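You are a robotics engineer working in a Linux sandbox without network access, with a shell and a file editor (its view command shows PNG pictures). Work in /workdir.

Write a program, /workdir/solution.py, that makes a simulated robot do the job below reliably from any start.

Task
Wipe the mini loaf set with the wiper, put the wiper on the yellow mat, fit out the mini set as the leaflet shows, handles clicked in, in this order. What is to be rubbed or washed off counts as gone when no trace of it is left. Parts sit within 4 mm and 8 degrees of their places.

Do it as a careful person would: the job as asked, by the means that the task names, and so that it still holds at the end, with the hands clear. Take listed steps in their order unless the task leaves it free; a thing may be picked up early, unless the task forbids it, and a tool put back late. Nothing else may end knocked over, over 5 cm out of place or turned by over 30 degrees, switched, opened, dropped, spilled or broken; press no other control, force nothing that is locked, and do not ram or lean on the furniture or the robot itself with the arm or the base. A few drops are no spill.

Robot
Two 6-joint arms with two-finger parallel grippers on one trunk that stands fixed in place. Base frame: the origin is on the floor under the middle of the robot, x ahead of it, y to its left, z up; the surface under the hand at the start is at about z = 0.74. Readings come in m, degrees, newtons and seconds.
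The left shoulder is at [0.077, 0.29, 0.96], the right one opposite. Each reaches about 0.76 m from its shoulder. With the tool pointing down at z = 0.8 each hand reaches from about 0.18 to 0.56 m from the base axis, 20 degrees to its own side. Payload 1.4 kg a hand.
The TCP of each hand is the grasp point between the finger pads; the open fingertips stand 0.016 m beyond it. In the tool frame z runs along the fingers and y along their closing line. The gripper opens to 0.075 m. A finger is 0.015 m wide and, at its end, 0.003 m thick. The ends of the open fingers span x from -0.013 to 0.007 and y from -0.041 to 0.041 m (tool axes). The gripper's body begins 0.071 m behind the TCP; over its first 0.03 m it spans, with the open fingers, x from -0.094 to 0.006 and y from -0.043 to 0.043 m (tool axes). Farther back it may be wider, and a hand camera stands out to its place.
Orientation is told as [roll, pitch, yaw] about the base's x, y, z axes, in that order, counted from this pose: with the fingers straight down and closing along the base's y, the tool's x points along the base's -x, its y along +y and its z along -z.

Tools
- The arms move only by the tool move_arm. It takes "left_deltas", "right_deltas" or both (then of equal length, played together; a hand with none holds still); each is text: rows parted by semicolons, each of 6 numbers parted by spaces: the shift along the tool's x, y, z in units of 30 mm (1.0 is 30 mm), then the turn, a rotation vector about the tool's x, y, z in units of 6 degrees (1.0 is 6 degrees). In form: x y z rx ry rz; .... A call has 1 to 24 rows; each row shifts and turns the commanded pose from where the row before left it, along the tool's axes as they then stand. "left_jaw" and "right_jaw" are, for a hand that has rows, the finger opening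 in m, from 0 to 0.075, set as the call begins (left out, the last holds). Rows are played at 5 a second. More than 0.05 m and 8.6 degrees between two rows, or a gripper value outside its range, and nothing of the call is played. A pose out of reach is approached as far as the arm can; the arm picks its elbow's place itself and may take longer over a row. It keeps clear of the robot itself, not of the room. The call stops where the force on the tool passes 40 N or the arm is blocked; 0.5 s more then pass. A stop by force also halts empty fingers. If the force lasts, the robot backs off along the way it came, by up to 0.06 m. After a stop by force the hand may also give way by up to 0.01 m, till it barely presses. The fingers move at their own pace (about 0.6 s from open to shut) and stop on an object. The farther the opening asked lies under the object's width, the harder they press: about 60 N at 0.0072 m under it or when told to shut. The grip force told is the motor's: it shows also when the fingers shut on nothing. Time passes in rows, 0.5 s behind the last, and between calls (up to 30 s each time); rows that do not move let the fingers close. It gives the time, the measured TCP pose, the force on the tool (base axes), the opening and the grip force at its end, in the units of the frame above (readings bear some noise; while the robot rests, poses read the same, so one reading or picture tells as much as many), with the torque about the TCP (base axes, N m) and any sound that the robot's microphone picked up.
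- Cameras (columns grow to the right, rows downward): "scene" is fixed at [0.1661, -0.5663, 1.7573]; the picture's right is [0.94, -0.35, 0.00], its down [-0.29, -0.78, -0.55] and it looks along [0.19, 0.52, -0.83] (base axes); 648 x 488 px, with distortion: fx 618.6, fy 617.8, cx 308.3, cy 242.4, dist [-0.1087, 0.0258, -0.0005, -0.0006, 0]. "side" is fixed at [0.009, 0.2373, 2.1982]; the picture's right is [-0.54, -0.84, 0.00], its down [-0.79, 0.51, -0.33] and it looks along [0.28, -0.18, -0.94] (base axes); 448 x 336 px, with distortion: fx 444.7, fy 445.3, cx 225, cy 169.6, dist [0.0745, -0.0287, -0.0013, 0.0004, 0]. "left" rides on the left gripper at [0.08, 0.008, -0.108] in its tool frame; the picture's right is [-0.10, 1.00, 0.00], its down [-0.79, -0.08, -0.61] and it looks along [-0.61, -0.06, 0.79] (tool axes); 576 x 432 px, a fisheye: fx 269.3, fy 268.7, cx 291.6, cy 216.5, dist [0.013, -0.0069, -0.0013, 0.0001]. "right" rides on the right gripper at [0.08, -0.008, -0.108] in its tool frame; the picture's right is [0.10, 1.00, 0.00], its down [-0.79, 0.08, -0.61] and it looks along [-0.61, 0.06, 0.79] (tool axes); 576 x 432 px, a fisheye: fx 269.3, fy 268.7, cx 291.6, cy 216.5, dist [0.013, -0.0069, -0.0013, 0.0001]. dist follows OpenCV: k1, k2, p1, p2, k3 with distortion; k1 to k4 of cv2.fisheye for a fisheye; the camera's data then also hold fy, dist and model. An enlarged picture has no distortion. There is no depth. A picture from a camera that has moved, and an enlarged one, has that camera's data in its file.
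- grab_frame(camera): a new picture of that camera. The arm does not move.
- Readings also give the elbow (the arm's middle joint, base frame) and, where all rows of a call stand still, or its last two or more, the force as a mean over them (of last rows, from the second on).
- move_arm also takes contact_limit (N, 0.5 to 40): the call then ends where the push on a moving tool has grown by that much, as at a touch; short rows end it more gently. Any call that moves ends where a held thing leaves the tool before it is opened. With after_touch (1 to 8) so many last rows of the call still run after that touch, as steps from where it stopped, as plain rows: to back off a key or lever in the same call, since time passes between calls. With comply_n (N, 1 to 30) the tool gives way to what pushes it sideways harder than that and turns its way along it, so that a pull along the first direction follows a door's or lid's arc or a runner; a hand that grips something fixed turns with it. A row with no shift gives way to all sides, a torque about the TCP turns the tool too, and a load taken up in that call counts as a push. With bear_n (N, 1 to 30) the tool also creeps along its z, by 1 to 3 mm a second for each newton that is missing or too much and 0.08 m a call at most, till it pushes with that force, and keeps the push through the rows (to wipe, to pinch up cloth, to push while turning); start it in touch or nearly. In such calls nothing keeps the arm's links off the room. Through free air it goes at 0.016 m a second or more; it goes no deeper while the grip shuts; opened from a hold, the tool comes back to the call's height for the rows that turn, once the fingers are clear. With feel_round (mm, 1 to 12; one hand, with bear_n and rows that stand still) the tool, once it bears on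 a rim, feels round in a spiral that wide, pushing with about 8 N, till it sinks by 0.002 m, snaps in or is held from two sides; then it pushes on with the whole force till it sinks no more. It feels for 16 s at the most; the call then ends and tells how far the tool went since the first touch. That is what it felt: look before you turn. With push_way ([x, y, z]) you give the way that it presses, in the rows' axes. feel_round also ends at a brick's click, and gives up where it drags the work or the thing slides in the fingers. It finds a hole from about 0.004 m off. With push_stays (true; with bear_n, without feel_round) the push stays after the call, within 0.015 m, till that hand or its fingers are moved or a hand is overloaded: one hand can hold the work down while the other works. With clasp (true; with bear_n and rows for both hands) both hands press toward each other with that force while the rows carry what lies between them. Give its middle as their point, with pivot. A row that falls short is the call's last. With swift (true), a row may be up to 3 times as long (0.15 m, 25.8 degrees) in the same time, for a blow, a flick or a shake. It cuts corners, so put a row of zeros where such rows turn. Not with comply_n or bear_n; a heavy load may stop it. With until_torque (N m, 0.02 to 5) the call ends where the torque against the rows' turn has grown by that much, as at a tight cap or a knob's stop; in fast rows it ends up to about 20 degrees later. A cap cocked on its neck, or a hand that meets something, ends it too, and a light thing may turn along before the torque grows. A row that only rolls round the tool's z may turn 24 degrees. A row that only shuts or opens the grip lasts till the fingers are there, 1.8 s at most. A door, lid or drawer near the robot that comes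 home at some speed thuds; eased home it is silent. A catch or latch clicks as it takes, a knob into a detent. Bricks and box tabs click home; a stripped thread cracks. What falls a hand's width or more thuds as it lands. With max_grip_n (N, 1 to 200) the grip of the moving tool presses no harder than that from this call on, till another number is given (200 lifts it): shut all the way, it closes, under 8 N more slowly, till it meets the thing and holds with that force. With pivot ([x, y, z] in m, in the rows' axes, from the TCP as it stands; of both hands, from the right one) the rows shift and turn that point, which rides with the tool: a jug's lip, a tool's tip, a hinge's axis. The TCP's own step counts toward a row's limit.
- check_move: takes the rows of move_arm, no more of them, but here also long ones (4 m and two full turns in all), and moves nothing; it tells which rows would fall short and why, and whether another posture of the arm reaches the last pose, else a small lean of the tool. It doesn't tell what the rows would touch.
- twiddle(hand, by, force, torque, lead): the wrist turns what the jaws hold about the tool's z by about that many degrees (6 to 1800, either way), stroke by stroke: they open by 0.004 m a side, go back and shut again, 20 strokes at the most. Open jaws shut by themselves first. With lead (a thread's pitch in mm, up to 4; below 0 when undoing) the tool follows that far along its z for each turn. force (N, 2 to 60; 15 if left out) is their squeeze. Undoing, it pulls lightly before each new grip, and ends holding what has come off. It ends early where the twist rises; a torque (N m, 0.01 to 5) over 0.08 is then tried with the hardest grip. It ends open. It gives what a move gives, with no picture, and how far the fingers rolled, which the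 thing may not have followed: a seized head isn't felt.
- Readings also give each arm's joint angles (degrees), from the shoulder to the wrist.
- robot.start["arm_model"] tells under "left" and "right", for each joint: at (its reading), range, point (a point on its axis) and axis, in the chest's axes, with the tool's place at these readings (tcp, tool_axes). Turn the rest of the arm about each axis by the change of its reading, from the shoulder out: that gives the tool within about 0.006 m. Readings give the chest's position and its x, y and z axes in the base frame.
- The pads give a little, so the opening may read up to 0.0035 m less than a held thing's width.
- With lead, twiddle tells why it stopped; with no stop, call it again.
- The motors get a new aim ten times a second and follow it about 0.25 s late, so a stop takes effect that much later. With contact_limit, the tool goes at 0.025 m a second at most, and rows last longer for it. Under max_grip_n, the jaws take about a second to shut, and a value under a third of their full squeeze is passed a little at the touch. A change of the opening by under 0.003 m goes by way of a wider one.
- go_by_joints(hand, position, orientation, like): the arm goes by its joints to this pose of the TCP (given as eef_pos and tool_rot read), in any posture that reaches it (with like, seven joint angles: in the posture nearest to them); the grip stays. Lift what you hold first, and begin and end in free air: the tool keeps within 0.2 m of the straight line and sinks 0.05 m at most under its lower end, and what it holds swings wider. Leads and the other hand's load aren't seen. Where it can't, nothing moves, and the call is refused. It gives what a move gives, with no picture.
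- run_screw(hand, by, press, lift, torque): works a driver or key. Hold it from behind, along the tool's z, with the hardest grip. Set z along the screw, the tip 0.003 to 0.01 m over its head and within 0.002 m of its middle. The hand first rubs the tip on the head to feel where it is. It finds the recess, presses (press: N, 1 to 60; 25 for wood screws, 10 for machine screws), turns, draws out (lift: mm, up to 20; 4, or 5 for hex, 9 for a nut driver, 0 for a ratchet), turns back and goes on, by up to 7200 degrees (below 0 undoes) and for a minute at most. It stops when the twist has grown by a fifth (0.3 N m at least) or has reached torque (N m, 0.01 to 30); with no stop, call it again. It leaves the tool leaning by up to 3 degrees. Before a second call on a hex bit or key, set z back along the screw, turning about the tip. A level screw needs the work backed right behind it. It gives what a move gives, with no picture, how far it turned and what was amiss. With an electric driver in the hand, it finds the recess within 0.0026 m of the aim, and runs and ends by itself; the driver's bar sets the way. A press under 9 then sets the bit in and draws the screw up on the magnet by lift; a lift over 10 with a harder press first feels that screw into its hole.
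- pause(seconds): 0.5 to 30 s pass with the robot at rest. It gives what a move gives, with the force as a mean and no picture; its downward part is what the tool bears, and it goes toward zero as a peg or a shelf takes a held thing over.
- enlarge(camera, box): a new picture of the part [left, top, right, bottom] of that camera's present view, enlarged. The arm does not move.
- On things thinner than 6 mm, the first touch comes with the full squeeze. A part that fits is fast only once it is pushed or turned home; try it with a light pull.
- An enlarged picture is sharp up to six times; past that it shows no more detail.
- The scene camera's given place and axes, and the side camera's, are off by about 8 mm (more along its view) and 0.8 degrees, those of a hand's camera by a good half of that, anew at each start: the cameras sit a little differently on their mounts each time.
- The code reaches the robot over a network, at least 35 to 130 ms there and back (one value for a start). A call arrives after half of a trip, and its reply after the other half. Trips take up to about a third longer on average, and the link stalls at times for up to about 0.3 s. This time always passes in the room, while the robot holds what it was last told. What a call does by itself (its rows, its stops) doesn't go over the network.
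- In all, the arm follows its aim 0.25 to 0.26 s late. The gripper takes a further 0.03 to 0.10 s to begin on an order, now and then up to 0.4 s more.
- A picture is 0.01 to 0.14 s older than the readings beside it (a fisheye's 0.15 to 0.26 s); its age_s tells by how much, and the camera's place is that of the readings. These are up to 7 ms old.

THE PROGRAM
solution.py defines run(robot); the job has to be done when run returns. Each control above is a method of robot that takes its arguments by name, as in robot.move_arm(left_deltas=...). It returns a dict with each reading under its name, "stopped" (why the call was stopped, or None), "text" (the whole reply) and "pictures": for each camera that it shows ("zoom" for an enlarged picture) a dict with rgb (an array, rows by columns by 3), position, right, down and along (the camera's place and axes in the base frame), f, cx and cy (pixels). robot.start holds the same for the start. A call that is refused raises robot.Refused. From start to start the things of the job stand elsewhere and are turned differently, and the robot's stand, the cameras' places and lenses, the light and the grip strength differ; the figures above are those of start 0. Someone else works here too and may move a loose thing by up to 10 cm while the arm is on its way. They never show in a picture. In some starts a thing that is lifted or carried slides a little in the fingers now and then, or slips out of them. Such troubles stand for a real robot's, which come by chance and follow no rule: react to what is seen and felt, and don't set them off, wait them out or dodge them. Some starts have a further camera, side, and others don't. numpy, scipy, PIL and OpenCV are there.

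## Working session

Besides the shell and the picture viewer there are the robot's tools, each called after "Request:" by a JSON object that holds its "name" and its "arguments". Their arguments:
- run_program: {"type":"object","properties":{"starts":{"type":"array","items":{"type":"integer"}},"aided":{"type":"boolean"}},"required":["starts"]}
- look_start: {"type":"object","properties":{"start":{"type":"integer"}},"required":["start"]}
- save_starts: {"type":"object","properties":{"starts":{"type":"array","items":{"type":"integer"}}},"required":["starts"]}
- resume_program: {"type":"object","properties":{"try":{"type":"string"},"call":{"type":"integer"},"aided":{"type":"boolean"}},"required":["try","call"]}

Start 0 reads:
clock: 0.0
left_eef_pos: [0.3096, 0.1235, 0.9798]
left_tool_rot: [-0.3, 0.0, -0.3]
left_wrist_force: [0.4, 0.5, -0.2]
left_torque: [0.01, 0.04, 0.01]
left_gripper_width: 0.075
left_gripper_force: 0.1
left_joint angles: [30.9, 15.3, 0.0, 87.2, 77.3, 89.8, 30.7]
left_elbow: [0.1382, 0.2507, 1.2173]
right_eef_pos: [0.2518, -0.4769, 0.9784]
right_tool_rot: [-1.0, 0.0, -0.2]
right_wrist_force: [-0.3, 0.8, 0.4]
right_torque: [0.02, -0.04, 0.01]
right_gripper_width: 0.0751
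right_gripper_force: 0.0
right_joint angles: [-36.4, 4.4, 0.0, 100.3, 74.7, 90.8, -36.3]
right_elbow: [0.0932, -0.3252, 1.2226]
chest position: [0.0001, 0.0001, 0.96]
chest axes: [[1.0, -0.0004, 0.0], [0.0004, 1.0, 0.0], [0.0, 0.0, 1.0]]
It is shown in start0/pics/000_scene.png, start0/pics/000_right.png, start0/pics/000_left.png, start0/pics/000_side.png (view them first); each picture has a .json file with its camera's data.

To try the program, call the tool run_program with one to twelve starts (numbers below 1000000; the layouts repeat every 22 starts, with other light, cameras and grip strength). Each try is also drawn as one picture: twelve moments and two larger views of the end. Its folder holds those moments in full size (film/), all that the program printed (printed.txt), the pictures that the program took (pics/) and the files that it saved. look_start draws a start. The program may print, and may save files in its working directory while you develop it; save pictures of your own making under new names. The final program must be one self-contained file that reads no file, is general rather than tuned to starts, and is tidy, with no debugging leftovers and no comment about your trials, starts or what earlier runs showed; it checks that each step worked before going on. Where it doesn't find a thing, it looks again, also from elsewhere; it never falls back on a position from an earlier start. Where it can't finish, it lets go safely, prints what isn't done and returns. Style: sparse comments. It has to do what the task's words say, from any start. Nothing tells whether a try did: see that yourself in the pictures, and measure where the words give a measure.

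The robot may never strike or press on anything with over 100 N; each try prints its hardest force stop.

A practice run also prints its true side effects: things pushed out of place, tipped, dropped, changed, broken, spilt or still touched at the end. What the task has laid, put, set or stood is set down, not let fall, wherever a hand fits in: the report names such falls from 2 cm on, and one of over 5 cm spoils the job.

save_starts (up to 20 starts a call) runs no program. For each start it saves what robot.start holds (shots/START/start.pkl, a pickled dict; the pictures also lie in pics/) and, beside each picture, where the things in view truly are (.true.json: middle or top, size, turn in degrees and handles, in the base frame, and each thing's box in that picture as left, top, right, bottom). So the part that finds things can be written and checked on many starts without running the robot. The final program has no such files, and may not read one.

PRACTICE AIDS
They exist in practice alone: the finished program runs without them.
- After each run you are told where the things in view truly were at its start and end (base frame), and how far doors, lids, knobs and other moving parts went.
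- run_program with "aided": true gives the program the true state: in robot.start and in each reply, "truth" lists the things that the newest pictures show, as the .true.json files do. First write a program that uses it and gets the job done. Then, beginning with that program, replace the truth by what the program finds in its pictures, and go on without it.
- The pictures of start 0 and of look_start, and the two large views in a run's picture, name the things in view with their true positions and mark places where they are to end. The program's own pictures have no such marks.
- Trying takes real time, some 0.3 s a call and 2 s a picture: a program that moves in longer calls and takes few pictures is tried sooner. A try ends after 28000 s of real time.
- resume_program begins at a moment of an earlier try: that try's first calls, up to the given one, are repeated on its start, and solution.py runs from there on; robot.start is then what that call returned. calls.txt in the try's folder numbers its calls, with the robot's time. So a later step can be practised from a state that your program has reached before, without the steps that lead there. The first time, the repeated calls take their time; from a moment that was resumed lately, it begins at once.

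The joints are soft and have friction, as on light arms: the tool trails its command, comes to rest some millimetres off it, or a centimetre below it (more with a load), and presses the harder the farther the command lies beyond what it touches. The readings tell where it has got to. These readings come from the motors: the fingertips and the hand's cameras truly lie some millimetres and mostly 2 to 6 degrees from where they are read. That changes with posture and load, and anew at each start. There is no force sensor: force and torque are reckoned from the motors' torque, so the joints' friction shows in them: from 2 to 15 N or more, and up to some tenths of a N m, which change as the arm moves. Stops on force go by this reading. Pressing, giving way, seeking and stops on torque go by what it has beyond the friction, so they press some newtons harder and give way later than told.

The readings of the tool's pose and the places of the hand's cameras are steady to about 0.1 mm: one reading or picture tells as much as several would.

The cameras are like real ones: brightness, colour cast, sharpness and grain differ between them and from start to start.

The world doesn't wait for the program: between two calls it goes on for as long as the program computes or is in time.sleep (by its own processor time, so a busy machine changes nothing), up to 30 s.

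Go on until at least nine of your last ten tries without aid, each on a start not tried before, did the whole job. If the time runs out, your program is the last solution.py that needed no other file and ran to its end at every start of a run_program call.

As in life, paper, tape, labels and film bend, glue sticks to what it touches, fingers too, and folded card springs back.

```bash
cd /workdir; ls -laR . | head -50; for f in start0/pics/*.json; do echo $f; cat $f; echo; done; nproc; free -g; python3 -c "import cv2, scipy, numpy, PIL; print(cv2.__version__, scipy.__version__, numpy.__version__, PIL.__version__)"; python3 --version
```

```text
.:
total 16
drwxr-xr-x  4 agent agent 4096 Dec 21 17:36 .
drwxr-xr-x 22 root  root  4096 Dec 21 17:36 ..
drwxr-xr-x  2 agent agent 4096 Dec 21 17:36 pics
drwxr-xr-x  3 agent agent 4096 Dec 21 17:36 start0

./pics:
total 8
drwxr-xr-x 2 agent agent 4096 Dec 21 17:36 .
drwxr-xr-x 4 agent agent 4096 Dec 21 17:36 ..

./start0:
total 12
drwxr-xr-x 3 agent agent 4096 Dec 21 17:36 .
drwxr-xr-x 4 agent agent 4096 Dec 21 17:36 ..
drwxr-xr-x 2 agent agent 4096 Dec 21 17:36 pics

./start0/pics:
total 1284
drwxr-xr-x 2 agent agent   4096 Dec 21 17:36 .
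drwxr-xr-x 3 agent agent   4096 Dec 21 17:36 ..
-rw-r--r-- 1 agent agent    275 Jan  1  1970 000_left.json
-rw-r--r-- 1 agent agent 314169 Jan  1  1970 000_left.png
-rw-r--r-- 1 agent agent    275 Jan  1  1970 000_right.json
-rw-r--r-- 1 agent agent 342774 Jan  1  1970 000_right.png
-rw-r--r-- 1 agent agent    278 Jan  1  1970 000_scene.json
-rw-r--r-- 1 agent agent 393392 Jan  1  1970 000_scene.png
-rw-r--r-- 1 agent agent    273 Jan  1  1970 000_side.json
-rw-r--r-- 1 agent agent 231675 Jan  1  1970 000_side.png
start0/pics/000_left.json
{"position": [0.2284, 0.1323, 1.0869], "right": [0.1021, 0.9948, -0.004], "down": [0.7864, -0.0782, 0.6128], "along": [0.6093, -0.0657, -0.7903], "f": 269.3, "cx": 291.6, "cy": 216.5, "fy": 268.7, "dist": [0.013, -0.0069, -0.0013, 0.0001], "model": "fisheye", "age_s": 0.249}
start0/pics/000_right.json
{"position": [0.1722, -0.4824, 1.0866], "right": [-0.0938, 0.9954, -0.0159], "down": [0.7875, 0.084, 0.6106], "along": [0.6091, 0.0447, -0.7918], "f": 269.3, "cx": 291.6, "cy": 216.5, "fy": 268.7, "dist": [0.013, -0.0069, -0.0013, 0.0001], "model": "fisheye", "age_s": 0.259}
start0/pics/000_scene.json
{"position": [0.1661, -0.5663, 1.7573], "right": [0.9384, -0.3456, 0.0], "down": [-0.2882, -0.7825, -0.552], "along": [0.1907, 0.5179, -0.8339], "f": 618.6, "cx": 308.3, "cy": 242.4, "fy": 617.8, "dist": [-0.1087, 0.0258, -0.0005, -0.0006, 0], "model": "radial", "age_s": 0.079}
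start0/pics/000_side.json
{"position": [0.009, 0.2373, 2.1982], "right": [-0.542, -0.8404, 0.0], "down": [-0.7933, 0.5116, -0.33], "along": [0.2774, -0.1789, -0.944], "f": 444.7, "cx": 225.0, "cy": 169.6, "fy": 445.3, "dist": [0.0745, -0.0287, -0.0013, 0.0004, 0], "model": "radial", "age_s": 0.106}
2
               total        used        free      shared  buff/cache   available
Mem:               3           0           3           0           0           3
Swap:              0           0           0
4.12.0 1.16.1 2.3.5 12.3.0
Python 3.13.15
```

View /workdir/start0/pics/000_scene.png

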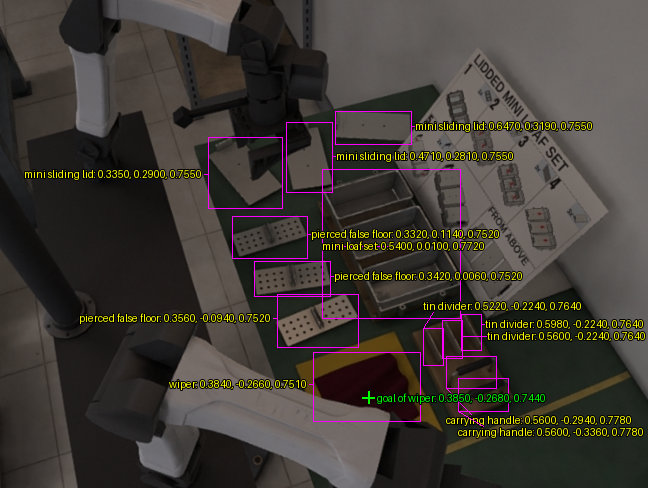

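View /workdir/start0/pics/000_right.png

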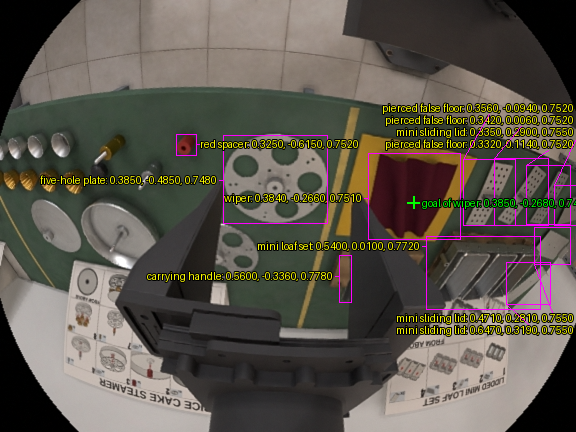

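View /workdir/start0/pics/000_left.png

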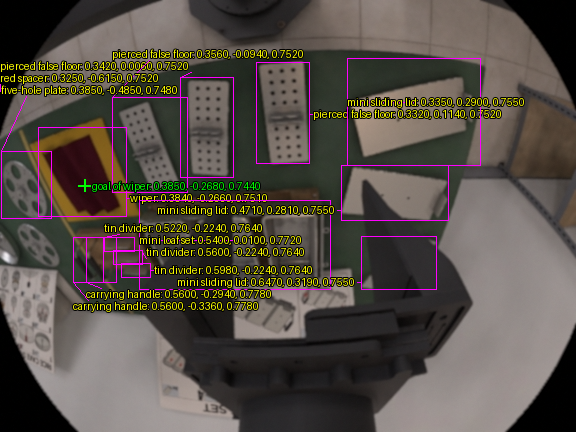

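View /workdir/start0/pics/000_side.png

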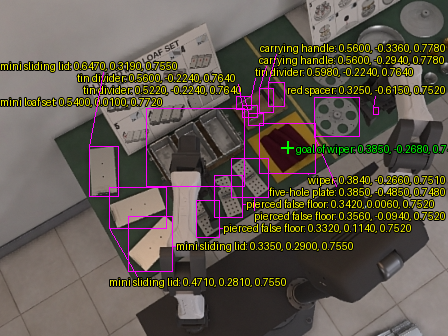

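Request:
{"name": "save_starts", "arguments": {"starts": [0,1,2,3,4,5,6,7,8,9,10,11,12,13,14,15,16,17,18,19]}}

```text
shots/0: start.pkl, pics/000_scene.true.json, pics/000_right.true.json, pics/000_left.true.json, pics/000_side.true.json
shots/1: start.pkl, pics/000_scene.true.json, pics/000_right.true.json, pics/000_left.true.json, pics/000_side.true.json
shots/2: start.pkl, pics/000_scene.true.json, pics/000_right.true.json, pics/000_left.true.json, pics/000_side.true.json
shots/3: start.pkl, pics/000_scene.true.json, pics/000_right.true.json, pics/000_left.true.json, pics/000_side.true.json
shots/4: start.pkl, pics/000_scene.true.json, pics/000_right.true.json, pics/000_left.true.json, pics/000_side.true.json
shots/5: start.pkl, pics/000_scene.true.json, pics/000_right.true.json, pics/000_left.true.json, pics/000_side.true.json
shots/6: start.pkl, pics/000_scene.true.json, pics/000_right.true.json, pics/000_left.true.json, pics/000_side.true.json
shots/7: start.pkl, pics/000_scene.true.json, pics/000_right.true.json, pics/000_left.true.json, pics/000_side.true.json
shots/8: start.pkl, pics/000_scene.true.json, pics/000_right.true.json, pics/000_left.true.json, pics/000_side.true.json
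shots/9: start.pkl, pics/000_scene.true.json, pics/000_right.true.json, pics/000_left.true.json, pics/000_side.true.json
shots/10: start.pkl, pics/000_scene.true.json, pics/000_right.true.json, pics/000_left.true.json, pics/000_side.true.json
shots/11: start.pkl, pics/000_scene.true.json, pics/000_right.true.json, pics/000_left.true.json, pics/000_side.true.json
shots/12: start.pkl, pics/000_scene.true.json, pics/000_right.true.json, pics/000_left.true.json, pics/000_side.true.json
shots/13: start.pkl, pics/000_scene.true.json, pics/000_right.true.json, pics/000_left.true.json, pics/000_side.true.json
shots/14: start.pkl, pics/000_scene.true.json, pics/000_right.true.json, pics/000_left.true.json, pics/000_side.true.json
shots/15: start.pkl, pics/000_scene.true.json, pics/000_right.true.json, pics/000_left.true.json, pics/000_side.true.json
shots/16: start.pkl, pics/000_scene.true.json, pics/000_right.true.json, pics/000_left.true.json, pics/000_side.true.json
shots/17: start.pkl, pics/000_scene.true.json, pics/000_right.true.json, pics/000_left.true.json, pics/000_side.true.json
shots/18: start.pkl, pics/000_scene.true.json, pics/000_right.true.json, pics/000_left.true.json, pics/000_side.true.json
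shots/19: start.pkl, pics/000_scene.true.json, pics/000_right.true.json, pics/000_left.true.json, pics/000_side.true.json
```

Request:
{"name": "save_starts", "arguments": {"starts": [20,21]}}

```text
shots/20: start.pkl, pics/000_scene.true.json, pics/000_right.true.json, pics/000_left.true.json, pics/000_side.true.json
shots/21: start.pkl, pics/000_scene.true.json, pics/000_right.true.json, pics/000_left.true.json, pics/000_side.true.json
```

```bash
cd /workdir; ls -R shots/0; cat shots/0/pics/000_scene.true.json; echo; python3 - <<'E'
import pickle
s=pickle.load(open('shots/0/start.pkl','rb'))
for k,v in s.items():
    if k=='pictures':
        for c,p in v.items(): print(c,{a:(b if a!='rgb' else b.shape) for a,b in p.items()})
    else: print(k,':',v)
E
```

```text
shots/0:
pics
start.pkl

shots/0/pics:
000_left.json
000_left.png
000_left.true.json
000_right.json
000_right.png
000_right.true.json
000_scene.json
000_scene.png
000_scene.true.json
000_side.json
000_side.png
000_side.true.json
{"time_s": 0.0, "things": [{"name": "wiper", "centre": [0.384, -0.266, 0.751], "corners": [[0.313, -0.341, 0.746], [0.456, -0.322, 0.744], [0.455, -0.198, 0.744], [0.309, -0.199, 0.744]], "top_z": 0.766, "box": [313, 352, 420, 421]}, {"name": "mini loaf set", "centre": [0.54, 0.01, 0.772], "size": [0.314, 0.165, 0.052], "yaw": -90.0, "tilt": 0, "foot_top_z": [0.746, 0.798], "box": [322, 169, 460, 318]}, {"name": "yellow mat", "top": [0.385, -0.268, 0.744], "size": [0.21, 0.19], "yaw": -90.0}, {"name": "pierced false floor", "centre": [0.332, 0.114, 0.752], "size": [0.054, 0.14, 0.024], "yaw": -90.0, "tilt": 0, "foot_top_z": [0.74, 0.764], "box": [232, 216, 307, 258]}, {"name": "tin divider", "centre": [0.522, -0.224, 0.764], "size": [0.063, 0.002, 0.04], "yaw": -90.0, "tilt":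 0, "foot_top_z": [0.744, 0.784], "box": [423, 328, 443, 365]}, {"name": "mini sliding lid", "centre": [0.335, 0.29, 0.755], "size": [0.084, 0.168, 0.03], "yaw": -164.0, "tilt": 0, "foot_top_z": [0.74, 0.77], "box": [208, 137, 282, 208]}, {"name": "pierced false floor", "centre": [0.342, 0.006, 0.752], "size": [0.054, 0.14, 0.024], "yaw": -101.0, "tilt": 0, "foot_top_z": [0.74, 0.764], "box": [254, 261, 330, 296]}, {"name": "tin divider", "centre": [0.56, -0.224, 0.764], "size": [0.063, 0.002, 0.04], "yaw": -90.0, "tilt": 0, "foot_top_z": [0.744, 0.784], "box": [442, 320, 462, 358]}, {"name": "mini sliding lid", "centre": [0.471, 0.281, 0.755], "size": [0.084, 0.168, 0.03], "yaw": 170.0, "tilt": 0, "foot_top_z": [0.74, 0.77], "box": [286, 122, 332, 192]}, {"name": "pierced false floor", "centre": [0.356, -0.094, 0.752], "size": [0.054, 0.14, 0.024], "yaw": -86.0, "tilt": 0, "foot_top_z": [0.74, 0.764], "box": [277, 294, 358, 347]}, {"name": "tin divider", "centre": [0.598, -0.224, 0.764], "size": [0.063, 0.002, 0.04], "yaw": -90.0, "tilt": 0, "foot_top_z": [0.744, 0.784], "box": [461, 314, 481, 350]}, {"name": "mini sliding lid", "centre": [0.647, 0.319, 0.755], "size": [0.084, 0.168, 0.03], "yaw": -114.0, "tilt": 0, "foot_top_z": [0.74, 0.77], "box": [335, 111, 411, 144]}, {"name": "carrying handle", "centre": [0.56, -0.294, 0.778], "size": [0.015, 0.085, 0.068], "yaw": -90.0, "tilt": 3, "foot_top_z": [0.744, 0.812], "box": [446, 356, 496, 388]}, {"name": "carrying handle", "centre": [0.56, -0.336, 0.778], "size": [0.015, 0.085, 0.068], "yaw": -90.0, "tilt": 3, "foot_top_z": [0.744, 0.812], "box": [458, 378, 508, 411]}, {"name": "five-hole plate", "centre": [0.385, -0.485, 0.748], "size": [0.156, 0.156, 0.016], "yaw": -65.0, "tilt": 0, "foot_top_z": [0.74, 0.756]}, {"name":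 "red spacer", "centre": [0.325, -0.615, 0.752], "size": [0.02, 0.02, 0.024], "yaw": 180.0, "tilt": 0, "foot_top_z": [0.74, 0.764]}]}
stopped : None
text : clock: 0.0
left_eef_pos: [0.3096, 0.1235, 0.9798]
left_tool_rot: [-0.3, 0.0, -0.3]
left_wrist_force: [0.4, 0.5, -0.2]
left_torque: [0.01, 0.04, 0.01]
left_gripper_width: 0.075
left_gripper_force: 0.1
left_joint angles: [30.9, 15.3, 0.0, 87.2, 77.3, 89.8, 30.7]
left_elbow: [0.1382, 0.2507, 1.2173]
right_eef_pos: [0.2518, -0.4769, 0.9784]
right_tool_rot: [-1.0, 0.0, -0.2]
right_wrist_force: [-0.3, 0.8, 0.4]
right_torque: [0.02, -0.04, 0.01]
right_gripper_width: 0.0751
right_gripper_force: 0.0
right_joint angles: [-36.4, 4.4, 0.0, 100.3, 74.7, 90.8, -36.3]
right_elbow: [0.0932, -0.3252, 1.2226]
chest position: [0.0001, 0.0001, 0.96]
chest axes: [[1.0, -0.0004, 0.0], [0.0004, 1.0, 0.0], [0.0, 0.0, 1.0]]
clock : 0.0
left_eef_pos : [0.3096, 0.1235, 0.9798]
left_tool_rot : [-0.3, 0.0, -0.3]
left_wrist_force : [0.4, 0.5, -0.2]
left_torque : [0.01, 0.04, 0.01]
left_gripper_width : 0.075
left_gripper_force : 0.1
left_joint angles : [30.9, 15.3, 0.0, 87.2, 77.3, 89.8, 30.7]
left_elbow : [0.1382, 0.2507, 1.2173]
right_eef_pos : [0.2518, -0.4769, 0.9784]
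right_tool_rot : [-1.0, 0.0, -0.2]
right_wrist_force : [-0.3, 0.8, 0.4]
right_torque : [0.02, -0.04, 0.01]
right_gripper_width : 0.0751
right_gripper_force : 0.0
right_joint angles : [-36.4, 4.4, 0.0, 100.3, 74.7, 90.8, -36.3]
right_elbow : [0.0932, -0.3252, 1.2226]
chest position : [0.0001, 0.0001, 0.96]
chest axes : [[1.0, -0.0004, 0.0], [0.0004, 1.0, 0.0], [0.0, 0.0, 1.0]]
scene {'position': array([ 0.1661, -0.5663,  1.7573]), 'right': array([ 0.9384, -0.3456,  0.    ]), 'down': array([-0.2882, -0.7825, -0.552 ]), 'along': array([ 0.1907,  0.5179, -0.8339]), 'f': 618.6, 'cx': 308.3, 'cy': 242.4, 'fy': 617.8, 'dist': array([-0.1087,  0.0258, -0.0005, -0.0006,  0.    ]), 'model': 'radial', 'age_s': 0.079, 'rgb': (488, 648, 3)}
right {'position': array([ 0.1722, -0.4824,  1.0866]), 'right': array([-0.0938,  0.9954, -0.0159]), 'down': array([0.7875, 0.084 , 0.6106]), 'along': array([ 0.6091,  0.0447, -0.7918]), 'f': 269.3, 'cx': 291.6, 'cy': 216.5, 'fy': 268.7, 'dist': array([ 0.013 , -0.0069, -0.0013,  0.0001]), 'model': 'fisheye', 'age_s': 0.259, 'rgb': (432, 576, 3)}
left {'position': array([0.2284, 0.1323, 1.0869]), 'right': array([ 0.1021,  0.9948, -0.004 ]), 'down': array([ 0.7864, -0.0782,  0.6128]), 'along': array([ 0.6093, -0.0657, -0.7903]), 'f': 269.3, 'cx': 291.6, 'cy': 216.5, 'fy': 268.7, 'dist': array([ 0.013 , -0.0069, -0.0013,  0.0001]), 'model': 'fisheye', 'age_s': 0.249, 'rgb': (432, 576, 3)}
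side {'position': array([0.009 , 0.2373, 2.1982]), 'right': array([-0.542 , -0.8404,  0.    ]), 'down': array([-0.7933,  0.5116, -0.33  ]), 'along': array([ 0.2774, -0.1789, -0.944 ]), 'f': 444.7, 'cx': 225.0, 'cy': 169.6, 'fy': 445.3, 'dist': array([ 0.0745, -0.0287, -0.0013,  0.0004,  0.    ]), 'model': 'radial', 'age_s': 0.106, 'rgb': (336, 448, 3)}
arm_model : {'left': {'at': [30.91, 15.28, 0.0, 87.24, 77.33, 89.76, 30.66], 'range': [[-148.0, 173.0], [-88.0, 118.0], [0.0, 0.0], [2.0, 175.0], [-88.0, 88.0], [2.0, 178.0], [-118.0, 118.0]], 'point': [[0.06, 0.3, -0.0409], [0.0771, 0.2897, 0.0], [0.0771, 0.2897, 0.0], [0.1369, 0.254, 0.2547], [0.3532, 0.1244, 0.2601], [0.3873, 0.1041, 0.1862], [0.3534, 0.1242, 0.1508]], 'axis': [[0.0, 0.0, -1.0], [0.5137, 0.858, 0.0], [0.0, 0.0, 0.0], [0.5137, 0.858, 0.0], [0.5137, 0.858, 0.0], [0.858, -0.5137, 0.0025], [0.0, 0.0048, 1.0]], 'slides': [False, False, False, False, False, False, False], 'tcp': [0.3094, 0.1237, 0.0198], 'tool_axes': [[-1.0, 0.0043, 0.0], [0.0043, 1.0, -0.0048], [0.0, -0.0048, -1.0]]}, 'right': {'at': [-36.44, 4.44, 0.0, 100.34, 74.68, 90.8, -36.27], 'range': [[-148.0, 173.0], [-88.0, 118.0], [0.0, 0.0], [2.0, 175.0], [-88.0, 88.0], [2.0, 178.0], [-118.0, 118.0]], 'point': [[0.06, -0.3, -0.0409], [0.0761, -0.3119, 0.0], [0.0761, -0.3119, 0.0], [0.0925, -0.324, 0.2632], [0.2954, -0.4738, 0.2587], [0.3278, -0.4977, 0.1851], [0.296, -0.4748, 0.1494]], 'axis': [[0.0, 0.0, 1.0], [0.594, 0.8045, 0.0], [0.0, 0.0, 0.0], [0.594, 0.8045, 0.0], [0.594, 0.8045, 0.0], [-0.8044, 0.594, -0.0095], [-0.0006, -0.0168, -0.9999]], 'slides': [False, False, False, False, False, False, False], 'tcp': [0.2519, -0.4769, 0.0185], 'tool_axes': [[-1.0, 0.0032, 0.0006], [0.0031, 0.9999, -0.0169], [-0.0006, -0.0168, -0.9999]]}}
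```

View /workdir/shots/0/pics/000_scene.png

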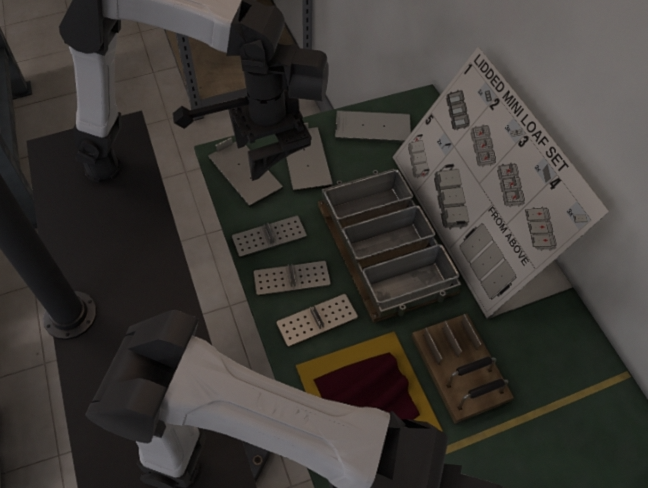

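```bash
cd /workdir; mkdir -p w; python3 - <<'E'
import pickle,json,cv2,numpy as np
for part in range(2):
    ims=[]
    for i in range(part*12,min(22,part*12+12)):
        im=cv2.imread(f'shots/{i}/pics/000_scene.png')
        im=cv2.resize(im,(560,420))
        cv2.putText(im,str(i),(10,30),0,1,(0,255,255),2)
        ims.append(im)
    while len(ims)<12: ims.append(ims[0]*0)
    cv2.imwrite(f'w/m{part}.png',np.vstack([np.hstack(ims[r*3:r*3+3]) for r in range(4)]))
for i in range(22):
    s=pickle.load(open(f'shots/{i}/start.pkl','rb'))
    th={}
    for c in ['scene','left','right','side']:
        try: t=json.load(open(f'shots/{i}/pics/000_{c}.true.json'))
        except: continue
        for x in t['things']:
            p=x.get('centre',x.get('top'))
            th[(x['name'],tuple(p))]=x
    print('==',i,list(s['pictures']), s['left_eef_pos'],s['right_eef_pos'],s['chest position'],s['chest axes'][0], s['pictures']['scene']['position'], s['pictures']['scene']['rgb'].shape)
    for k in sorted(th):
        x=th[k]
        if k[0] in('mini loaf set','wiper','yellow mat') or i<2:
            print('   ',k,x.get('size'),x.get('yaw'),x.get('foot_top_z'))
E
```

```text
== 0 ['scene', 'right', 'left', 'side'] [0.3096, 0.1235, 0.9798] [0.2518, -0.4769, 0.9784] [0.0001, 0.0001, 0.96] [1.0, -0.0004, 0.0] [ 0.1661 -0.5663  1.7573] (488, 648, 3)
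    ('carrying handle', (0.56, -0.336, 0.778)) [0.015, 0.085, 0.068] -90.0 [0.744, 0.812]
    ('carrying handle', (0.56, -0.294, 0.778)) [0.015, 0.085, 0.068] -90.0 [0.744, 0.812]
    ('five-hole plate', (0.385, -0.485, 0.748)) [0.156, 0.156, 0.016] -65.0 [0.74, 0.756]
    ('mini loaf set', (0.54, 0.01, 0.772)) [0.314, 0.165, 0.052] -90.0 [0.746, 0.798]
    ('mini sliding lid', (0.335, 0.29, 0.755)) [0.084, 0.168, 0.03] -164.0 [0.74, 0.77]
    ('mini sliding lid', (0.471, 0.281, 0.755)) [0.084, 0.168, 0.03] 170.0 [0.74, 0.77]
    ('mini sliding lid', (0.647, 0.319, 0.755)) [0.084, 0.168, 0.03] -114.0 [0.74, 0.77]
    ('pierced false floor', (0.332, 0.114, 0.752)) [0.054, 0.14, 0.024] -90.0 [0.74, 0.764]
    ('pierced false floor', (0.342, 0.006, 0.752)) [0.054, 0.14, 0.024] -101.0 [0.74, 0.764]
    ('pierced false floor', (0.356, -0.094, 0.752)) [0.054, 0.14, 0.024] -86.0 [0.74, 0.764]
    ('red spacer', (0.325, -0.615, 0.752)) [0.02, 0.02, 0.024] 180.0 [0.74, 0.764]
    ('tin divider', (0.522, -0.224, 0.764)) [0.063, 0.002, 0.04] -90.0 [0.744, 0.784]
    ('tin divider', (0.56, -0.224, 0.764)) [0.063, 0.002, 0.04] -90.0 [0.744, 0.784]
    ('tin divider', (0.598, -0.224, 0.764)) [0.063, 0.002, 0.04] -90.0 [0.744, 0.784]
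    ('wiper', (0.384, -0.266, 0.751)) None None None
    ('yellow mat', (0.385, -0.268, 0.744)) [0.21, 0.19] -90.0 None
== 1 ['scene', 'right', 'left', 'side'] [0.2518, 0.1061, 1.0269] [0.2692, -0.4568, 0.9811] [0.0001, -0.0, 0.96] [1.0, -0.0004, 0.0] [ 0.0553 -0.4842  1.7572] (488, 648, 3)
    ('carrying handle', (0.56, -0.286, 0.778)) [0.015, 0.085, 0.068] -90.0 [0.744, 0.812]
    ('carrying handle', (0.56, -0.244, 0.778)) [0.015, 0.085, 0.068] -90.0 [0.744, 0.812]
    ('five-hole plate', (0.385, -0.435, 0.748)) [0.156, 0.156, 0.016] -65.0 [0.74, 0.756]
    ('mini loaf set', (0.54, 0.06, 0.772)) [0.314, 0.165, 0.052] -90.0 [0.746, 0.798]
    ('mini sliding lid', (0.324, 0.307, 0.755)) [0.084, 0.168, 0.03] -176.0 [0.74, 0.77]
    ('mini sliding lid', (0.452, 0.339, 0.755)) [0.084, 0.168, 0.03] 179.0 [0.74, 0.77]
    ('mini sliding lid', (0.658, 0.372, 0.755)) [0.084, 0.168, 0.03] 179.0 [0.74, 0.77]
    ('pierced false floor', (0.339, -0.039, 0.752)) [0.054, 0.14, 0.024] -89.0 [0.74, 0.764]
    ('pierced false floor', (0.354, 0.171, 0.752)) [0.054, 0.14, 0.024] -86.0 [0.74, 0.764]
    ('pierced false floor', (0.361, 0.059, 0.752)) [0.054, 0.14, 0.024] -96.0 [0.74, 0.764]
    ('red spacer', (0.325, -0.565, 0.752)) [0.02, 0.02, 0.024] 180.0 [0.74, 0.764]
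    ('tin divider', (0.522, -0.174, 0.764)) [0.063, 0.002, 0.04] -90.0 [0.744, 0.784]
    ('tin divider', (0.56, -0.174, 0.764)) [0.063, 0.002, 0.04] -90.0 [0.744, 0.784]
    ('tin divider', (0.598, -0.174, 0.764)) [0.063, 0.002, 0.04] -90.0 [0.744, 0.784]
    ('wiper', (0.384, -0.216, 0.751)) None None None
    ('yellow mat', (0.385, -0.218, 0.744)) [0.21, 0.19] -90.0 None
== 2 ['scene', 'right', 'left', 'side'] [0.3168, 0.1077, 0.982] [0.265, -0.456, 1.0229] [0.0, -0.0002, 0.9599] [1.0, -0.0004, 0.0] [ 0.0567 -0.4702  1.7464] (488, 648, 3)
    ('mini loaf set', (0.54, 0.06, 0.772)) [0.314, 0.165, 0.052] -90.0 [0.746, 0.798]
    ('wiper', (0.384, -0.216, 0.751)) None None None
    ('yellow mat', (0.385, -0.218, 0.744)) [0.21, 0.19] -90.0 None
== 3 ['scene', 'right', 'left', 'side'] [0.3025, 0.1404, 1.0192] [0.2661, -0.4581, 0.9773] [0.0, -0.0, 0.96] [1.0, -0.0004, 0.0] [ 0.412  -0.628   1.6634] (488, 648, 3)
    ('mini loaf set', (0.54, 0.06, 0.772)) [0.314, 0.165, 0.052] -90.0 [0.746, 0.798]
    ('wiper', (0.384, -0.216, 0.751)) None None None
    ('yellow mat', (0.385, -0.218, 0.744)) [0.21, 0.19] -90.0 None
== 4 ['scene', 'right', 'left', 'side'] [0.2618, 0.0831, 1.0236] [0.2504, -0.4768, 0.9997] [-0.0, 0.0001, 0.9599] [1.0, -0.0004, 0.0] [0.2143 0.7773 1.3901] (488, 648, 3)
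    ('mini loaf set', (0.54, 0.01, 0.772)) [0.314, 0.165, 0.052] -90.0 [0.746, 0.798]
    ('wiper', (0.384, -0.266, 0.751)) None None None
    ('yellow mat', (0.385, -0.268, 0.744)) [0.21, 0.19] -90.0 None
== 5 ['scene', 'right', 'left', 'side'] [0.2636, 0.0732, 0.9797] [0.249, -0.4761, 0.9778] [-0.0, -0.0002, 0.96] [1.0, -0.0004, 0.0] [ 0.4503 -0.8588  1.4329] (488, 648, 3)
    ('mini loaf set', (0.54, 0.01, 0.772)) [0.314, 0.165, 0.052] -90.0 [0.746, 0.798]
    ('wiper', (0.384, -0.266, 0.751)) None None None
    ('yellow mat', (0.385, -0.268, 0.744)) [0.21, 0.19] -90.0 None
== 6 ['scene', 'right', 'left', 'side'] [0.3229, 0.2283, 0.9795] [0.2817, -0.4336, 1.0241] [0.0001, -0.0, 0.9601] [1.0, -0.0004, 0.0] [ 0.1342 -0.51    1.7154] (488, 648, 3)
    ('mini loaf set', (0.54, 0.11, 0.772)) [0.314, 0.165, 0.052] -90.0 [0.746, 0.798]
    ('wiper', (0.384, -0.166, 0.751)) None None None
    ('yellow mat', (0.385, -0.168, 0.744)) [0.21, 0.19] -90.0 None
== 7 ['scene', 'right', 'left', 'side'] [0.2488, 0.1132, 1.0283] [0.2692, -0.4576, 1.0247] [0.0, 0.0001, 0.96] [1.0, -0.0004, 0.0] [ 0.7094 -0.5648  1.6641] (488, 648, 3)
    ('mini loaf set', (0.54, 0.06, 0.772)) [0.314, 0.165, 0.052] -90.0 [0.746, 0.798]
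    ('wiper', (0.384, -0.216, 0.751)) None None None
    ('yellow mat', (0.385, -0.218, 0.744)) [0.21, 0.19] -90.0 None
== 8 ['scene', 'right', 'left', 'side'] [0.2872, 0.1697, 1.002] [0.2681, -0.4583, 0.9791] [0.0001, -0.0002, 0.96] [1.0, -0.0004, 0.0] [ 0.4341 -0.7404  1.6384] (488, 648, 3)
    ('mini loaf set', (0.54, 0.06, 0.772)) [0.314, 0.165, 0.052] -90.0 [0.746, 0.798]
    ('wiper', (0.384, -0.216, 0.751)) None None None
    ('yellow mat', (0.385, -0.218, 0.744)) [0.21, 0.19] -90.0 None
== 9 ['scene', 'right', 'left', 'side'] [0.2915, 0.1637, 0.9798] [0.2821, -0.436, 0.9788] [0.0, 0.0, 0.9601] [1.0, -0.0004, 0.0] [0.5943 0.9052 1.4362] (488, 648, 3)
    ('mini loaf set', (0.54, 0.11, 0.772)) [0.314, 0.165, 0.052] -90.0 [0.746, 0.798]
    ('wiper', (0.384, -0.166, 0.751)) None None None
    ('yellow mat', (0.385, -0.168, 0.744)) [0.21, 0.19] -90.0 None
== 10 ['scene', 'right', 'left', 'side'] [0.2913, 0.1631, 1.0211] [0.2696, -0.4559, 0.9778] [-0.0, 0.0, 0.9599] [1.0, -0.0004, 0.0] [0.214  0.8257 1.3892] (488, 648, 3)
    ('mini loaf set', (0.54, 0.06, 0.772)) [0.314, 0.165, 0.052] -90.0 [0.746, 0.798]
    ('wiper', (0.384, -0.216, 0.751)) None None None
    ('yellow mat', (0.385, -0.218, 0.744)) [0.21, 0.19] -90.0 None
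== 11 ['scene', 'right', 'left', 'side'] [0.3097, 0.2435, 0.9791] [0.2954, -0.4111, 0.9769] [0.0, 0.0, 0.96] [1.0, 0.0, 0.0] [ 0.4537 -0.815   1.9488] (488, 648, 3)
    ('mini loaf set', (0.54, 0.16, 0.772)) [0.314, 0.165, 0.052] -90.0 [0.746, 0.798]
    ('wiper', (0.384, -0.116, 0.751)) None None None
    ('yellow mat', (0.385, -0.118, 0.744)) [0.21, 0.19] -90.0 None
== 12 ['scene', 'right', 'left', 'side'] [0.3214, 0.2312, 0.9791] [0.2932, -0.4122, 0.9772] [0.0001, -0.0001, 0.9598] [1.0, -0.0004, 0.0] [-0.0091 -0.377   1.7474] (488, 648, 3)
    ('mini loaf set', (0.54, 0.16, 0.772)) [0.314, 0.165, 0.052] -90.0 [0.746, 0.798]
    ('wiper', (0.384, -0.116, 0.751)) None None None
    ('yellow mat', (0.385, -0.118, 0.744)) [0.21, 0.19] -90.0 None
== 13 ['scene', 'right', 'left', 'side'] [0.3153, 0.1104, 0.9801] [0.2678, -0.4575, 0.9788] [0.0, 0.0002, 0.9601] [1.0, -0.0004, 0.0] [ 0.5693 -0.8148  1.4659] (488, 648, 3)
    ('mini loaf set', (0.54, 0.06, 0.772)) [0.314, 0.165, 0.052] -90.0 [0.746, 0.798]
    ('wiper', (0.384, -0.216, 0.751)) None None None
    ('yellow mat', (0.385, -0.218, 0.744)) [0.21, 0.19] -90.0 None
== 14 ['scene', 'right', 'left', 'side'] [0.2952, 0.1566, 0.9796] [0.2656, -0.4545, 0.9769] [0.0001, 0.0, 0.9601] [1.0, -0.0004, 0.0] [ 0.524  -0.693   1.5966] (488, 648, 3)
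    ('mini loaf set', (0.54, 0.06, 0.772)) [0.314, 0.165, 0.052] -90.0 [0.746, 0.798]
    ('wiper', (0.384, -0.216, 0.751)) None None None
    ('yellow mat', (0.385, -0.218, 0.744)) [0.21, 0.19] -90.0 None
== 15 ['scene', 'right', 'left', 'side'] [0.3044, 0.1355, 0.9798] [0.2653, -0.4556, 0.9763] [-0.0001, 0.0001, 0.9601] [1.0, 0.0, 0.0] [-0.0912  1.2864  1.9479] (488, 648, 3)
    ('mini loaf set', (0.54, 0.06, 0.772)) [0.314, 0.165, 0.052] -90.0 [0.746, 0.798]
    ('wiper', (0.384, -0.216, 0.751)) None None None
    ('yellow mat', (0.385, -0.218, 0.744)) [0.21, 0.19] -90.0 None
== 16 ['scene', 'right', 'left', 'side'] [0.2636, 0.0705, 0.9799] [0.2518, -0.4774, 1.016] [-0.0001, -0.0001, 0.9599] [1.0, -0.0004, 0.0] [0.6269 0.7851 1.4086] (488, 648, 3)
    ('mini loaf set', (0.54, 0.01, 0.772)) [0.314, 0.165, 0.052] -90.0 [0.746, 0.798]
    ('wiper', (0.384, -0.266, 0.751)) None None None
    ('yellow mat', (0.385, -0.268, 0.744)) [0.21, 0.19] -90.0 None
== 17 ['scene', 'right', 'left', 'side'] [0.306, 0.1327, 0.9797] [0.2476, -0.48, 1.0281] [-0.0, 0.0, 0.9599] [1.0, -0.0004, 0.0] [ 0.4498 -0.6421  1.6587] (488, 648, 3)
    ('mini loaf set', (0.54, 0.01, 0.772)) [0.314, 0.165, 0.052] -90.0 [0.746, 0.798]
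    ('wiper', (0.384, -0.266, 0.751)) None None None
    ('yellow mat', (0.385, -0.268, 0.744)) [0.21, 0.19] -90.0 None
== 18 ['scene', 'right', 'left', 'side'] [0.2645, 0.0658, 0.9801] [0.2971, -0.1526, 0.98] [0.0001, 0.0001, 0.9598] [1.0, -0.0004, 0.0] [0.6315 0.8317 1.8621] (488, 648, 3)
    ('mini loaf set', (0.54, 0.01, 0.772)) [0.314, 0.165, 0.052] -90.0 [0.746, 0.798]
    ('wiper', (0.384, -0.266, 0.751)) None None None
    ('yellow mat', (0.385, -0.268, 0.744)) [0.21, 0.19] -90.0 None
== 19 ['scene', 'right', 'left', 'side'] [0.2912, 0.1631, 0.9796] [0.3052, -0.1337, 0.9795] [0.0001, -0.0, 0.9601] [1.0, -0.0004, 0.0] [0.664  0.6517 1.6385] (488, 648, 3)
    ('mini loaf set', (0.54, 0.06, 0.772)) [0.314, 0.165, 0.052] -90.0 [0.746, 0.798]
    ('wiper', (0.384, -0.216, 0.751)) None None None
    ('yellow mat', (0.385, -0.218, 0.744)) [0.21, 0.19] -90.0 None
== 20 ['scene', 'right', 'left', 'side'] [0.2632, 0.0776, 0.9794] [0.2328, -0.4965, 0.9797] [-0.0001, 0.0, 0.96] [1.0, -0.0004, 0.0] [0.4116 0.803  1.3992] (488, 648, 3)
    ('mini loaf set', (0.54, -0.04, 0.772)) [0.314, 0.165, 0.052] -90.0 [0.746, 0.798]
    ('wiper', (0.384, -0.316, 0.751)) None None None
    ('yellow mat', (0.385, -0.318, 0.744)) [0.21, 0.19] -90.0 None
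== 21 ['scene', 'right', 'left', 'side'] [0.294, 0.1588, 1.007] [0.2656, -0.4564, 0.9785] [-0.0001, -0.0001, 0.9599] [1.0, 0.0, 0.0] [0.4267 0.8126 1.4442] (488, 648, 3)
    ('mini loaf set', (0.54, 0.06, 0.772)) [0.314, 0.165, 0.052] -90.0 [0.746, 0.798]
    ('wiper', (0.384, -0.216, 0.751)) None None None
    ('yellow mat', (0.385, -0.218, 0.744)) [0.21, 0.19] -90.0 None
```

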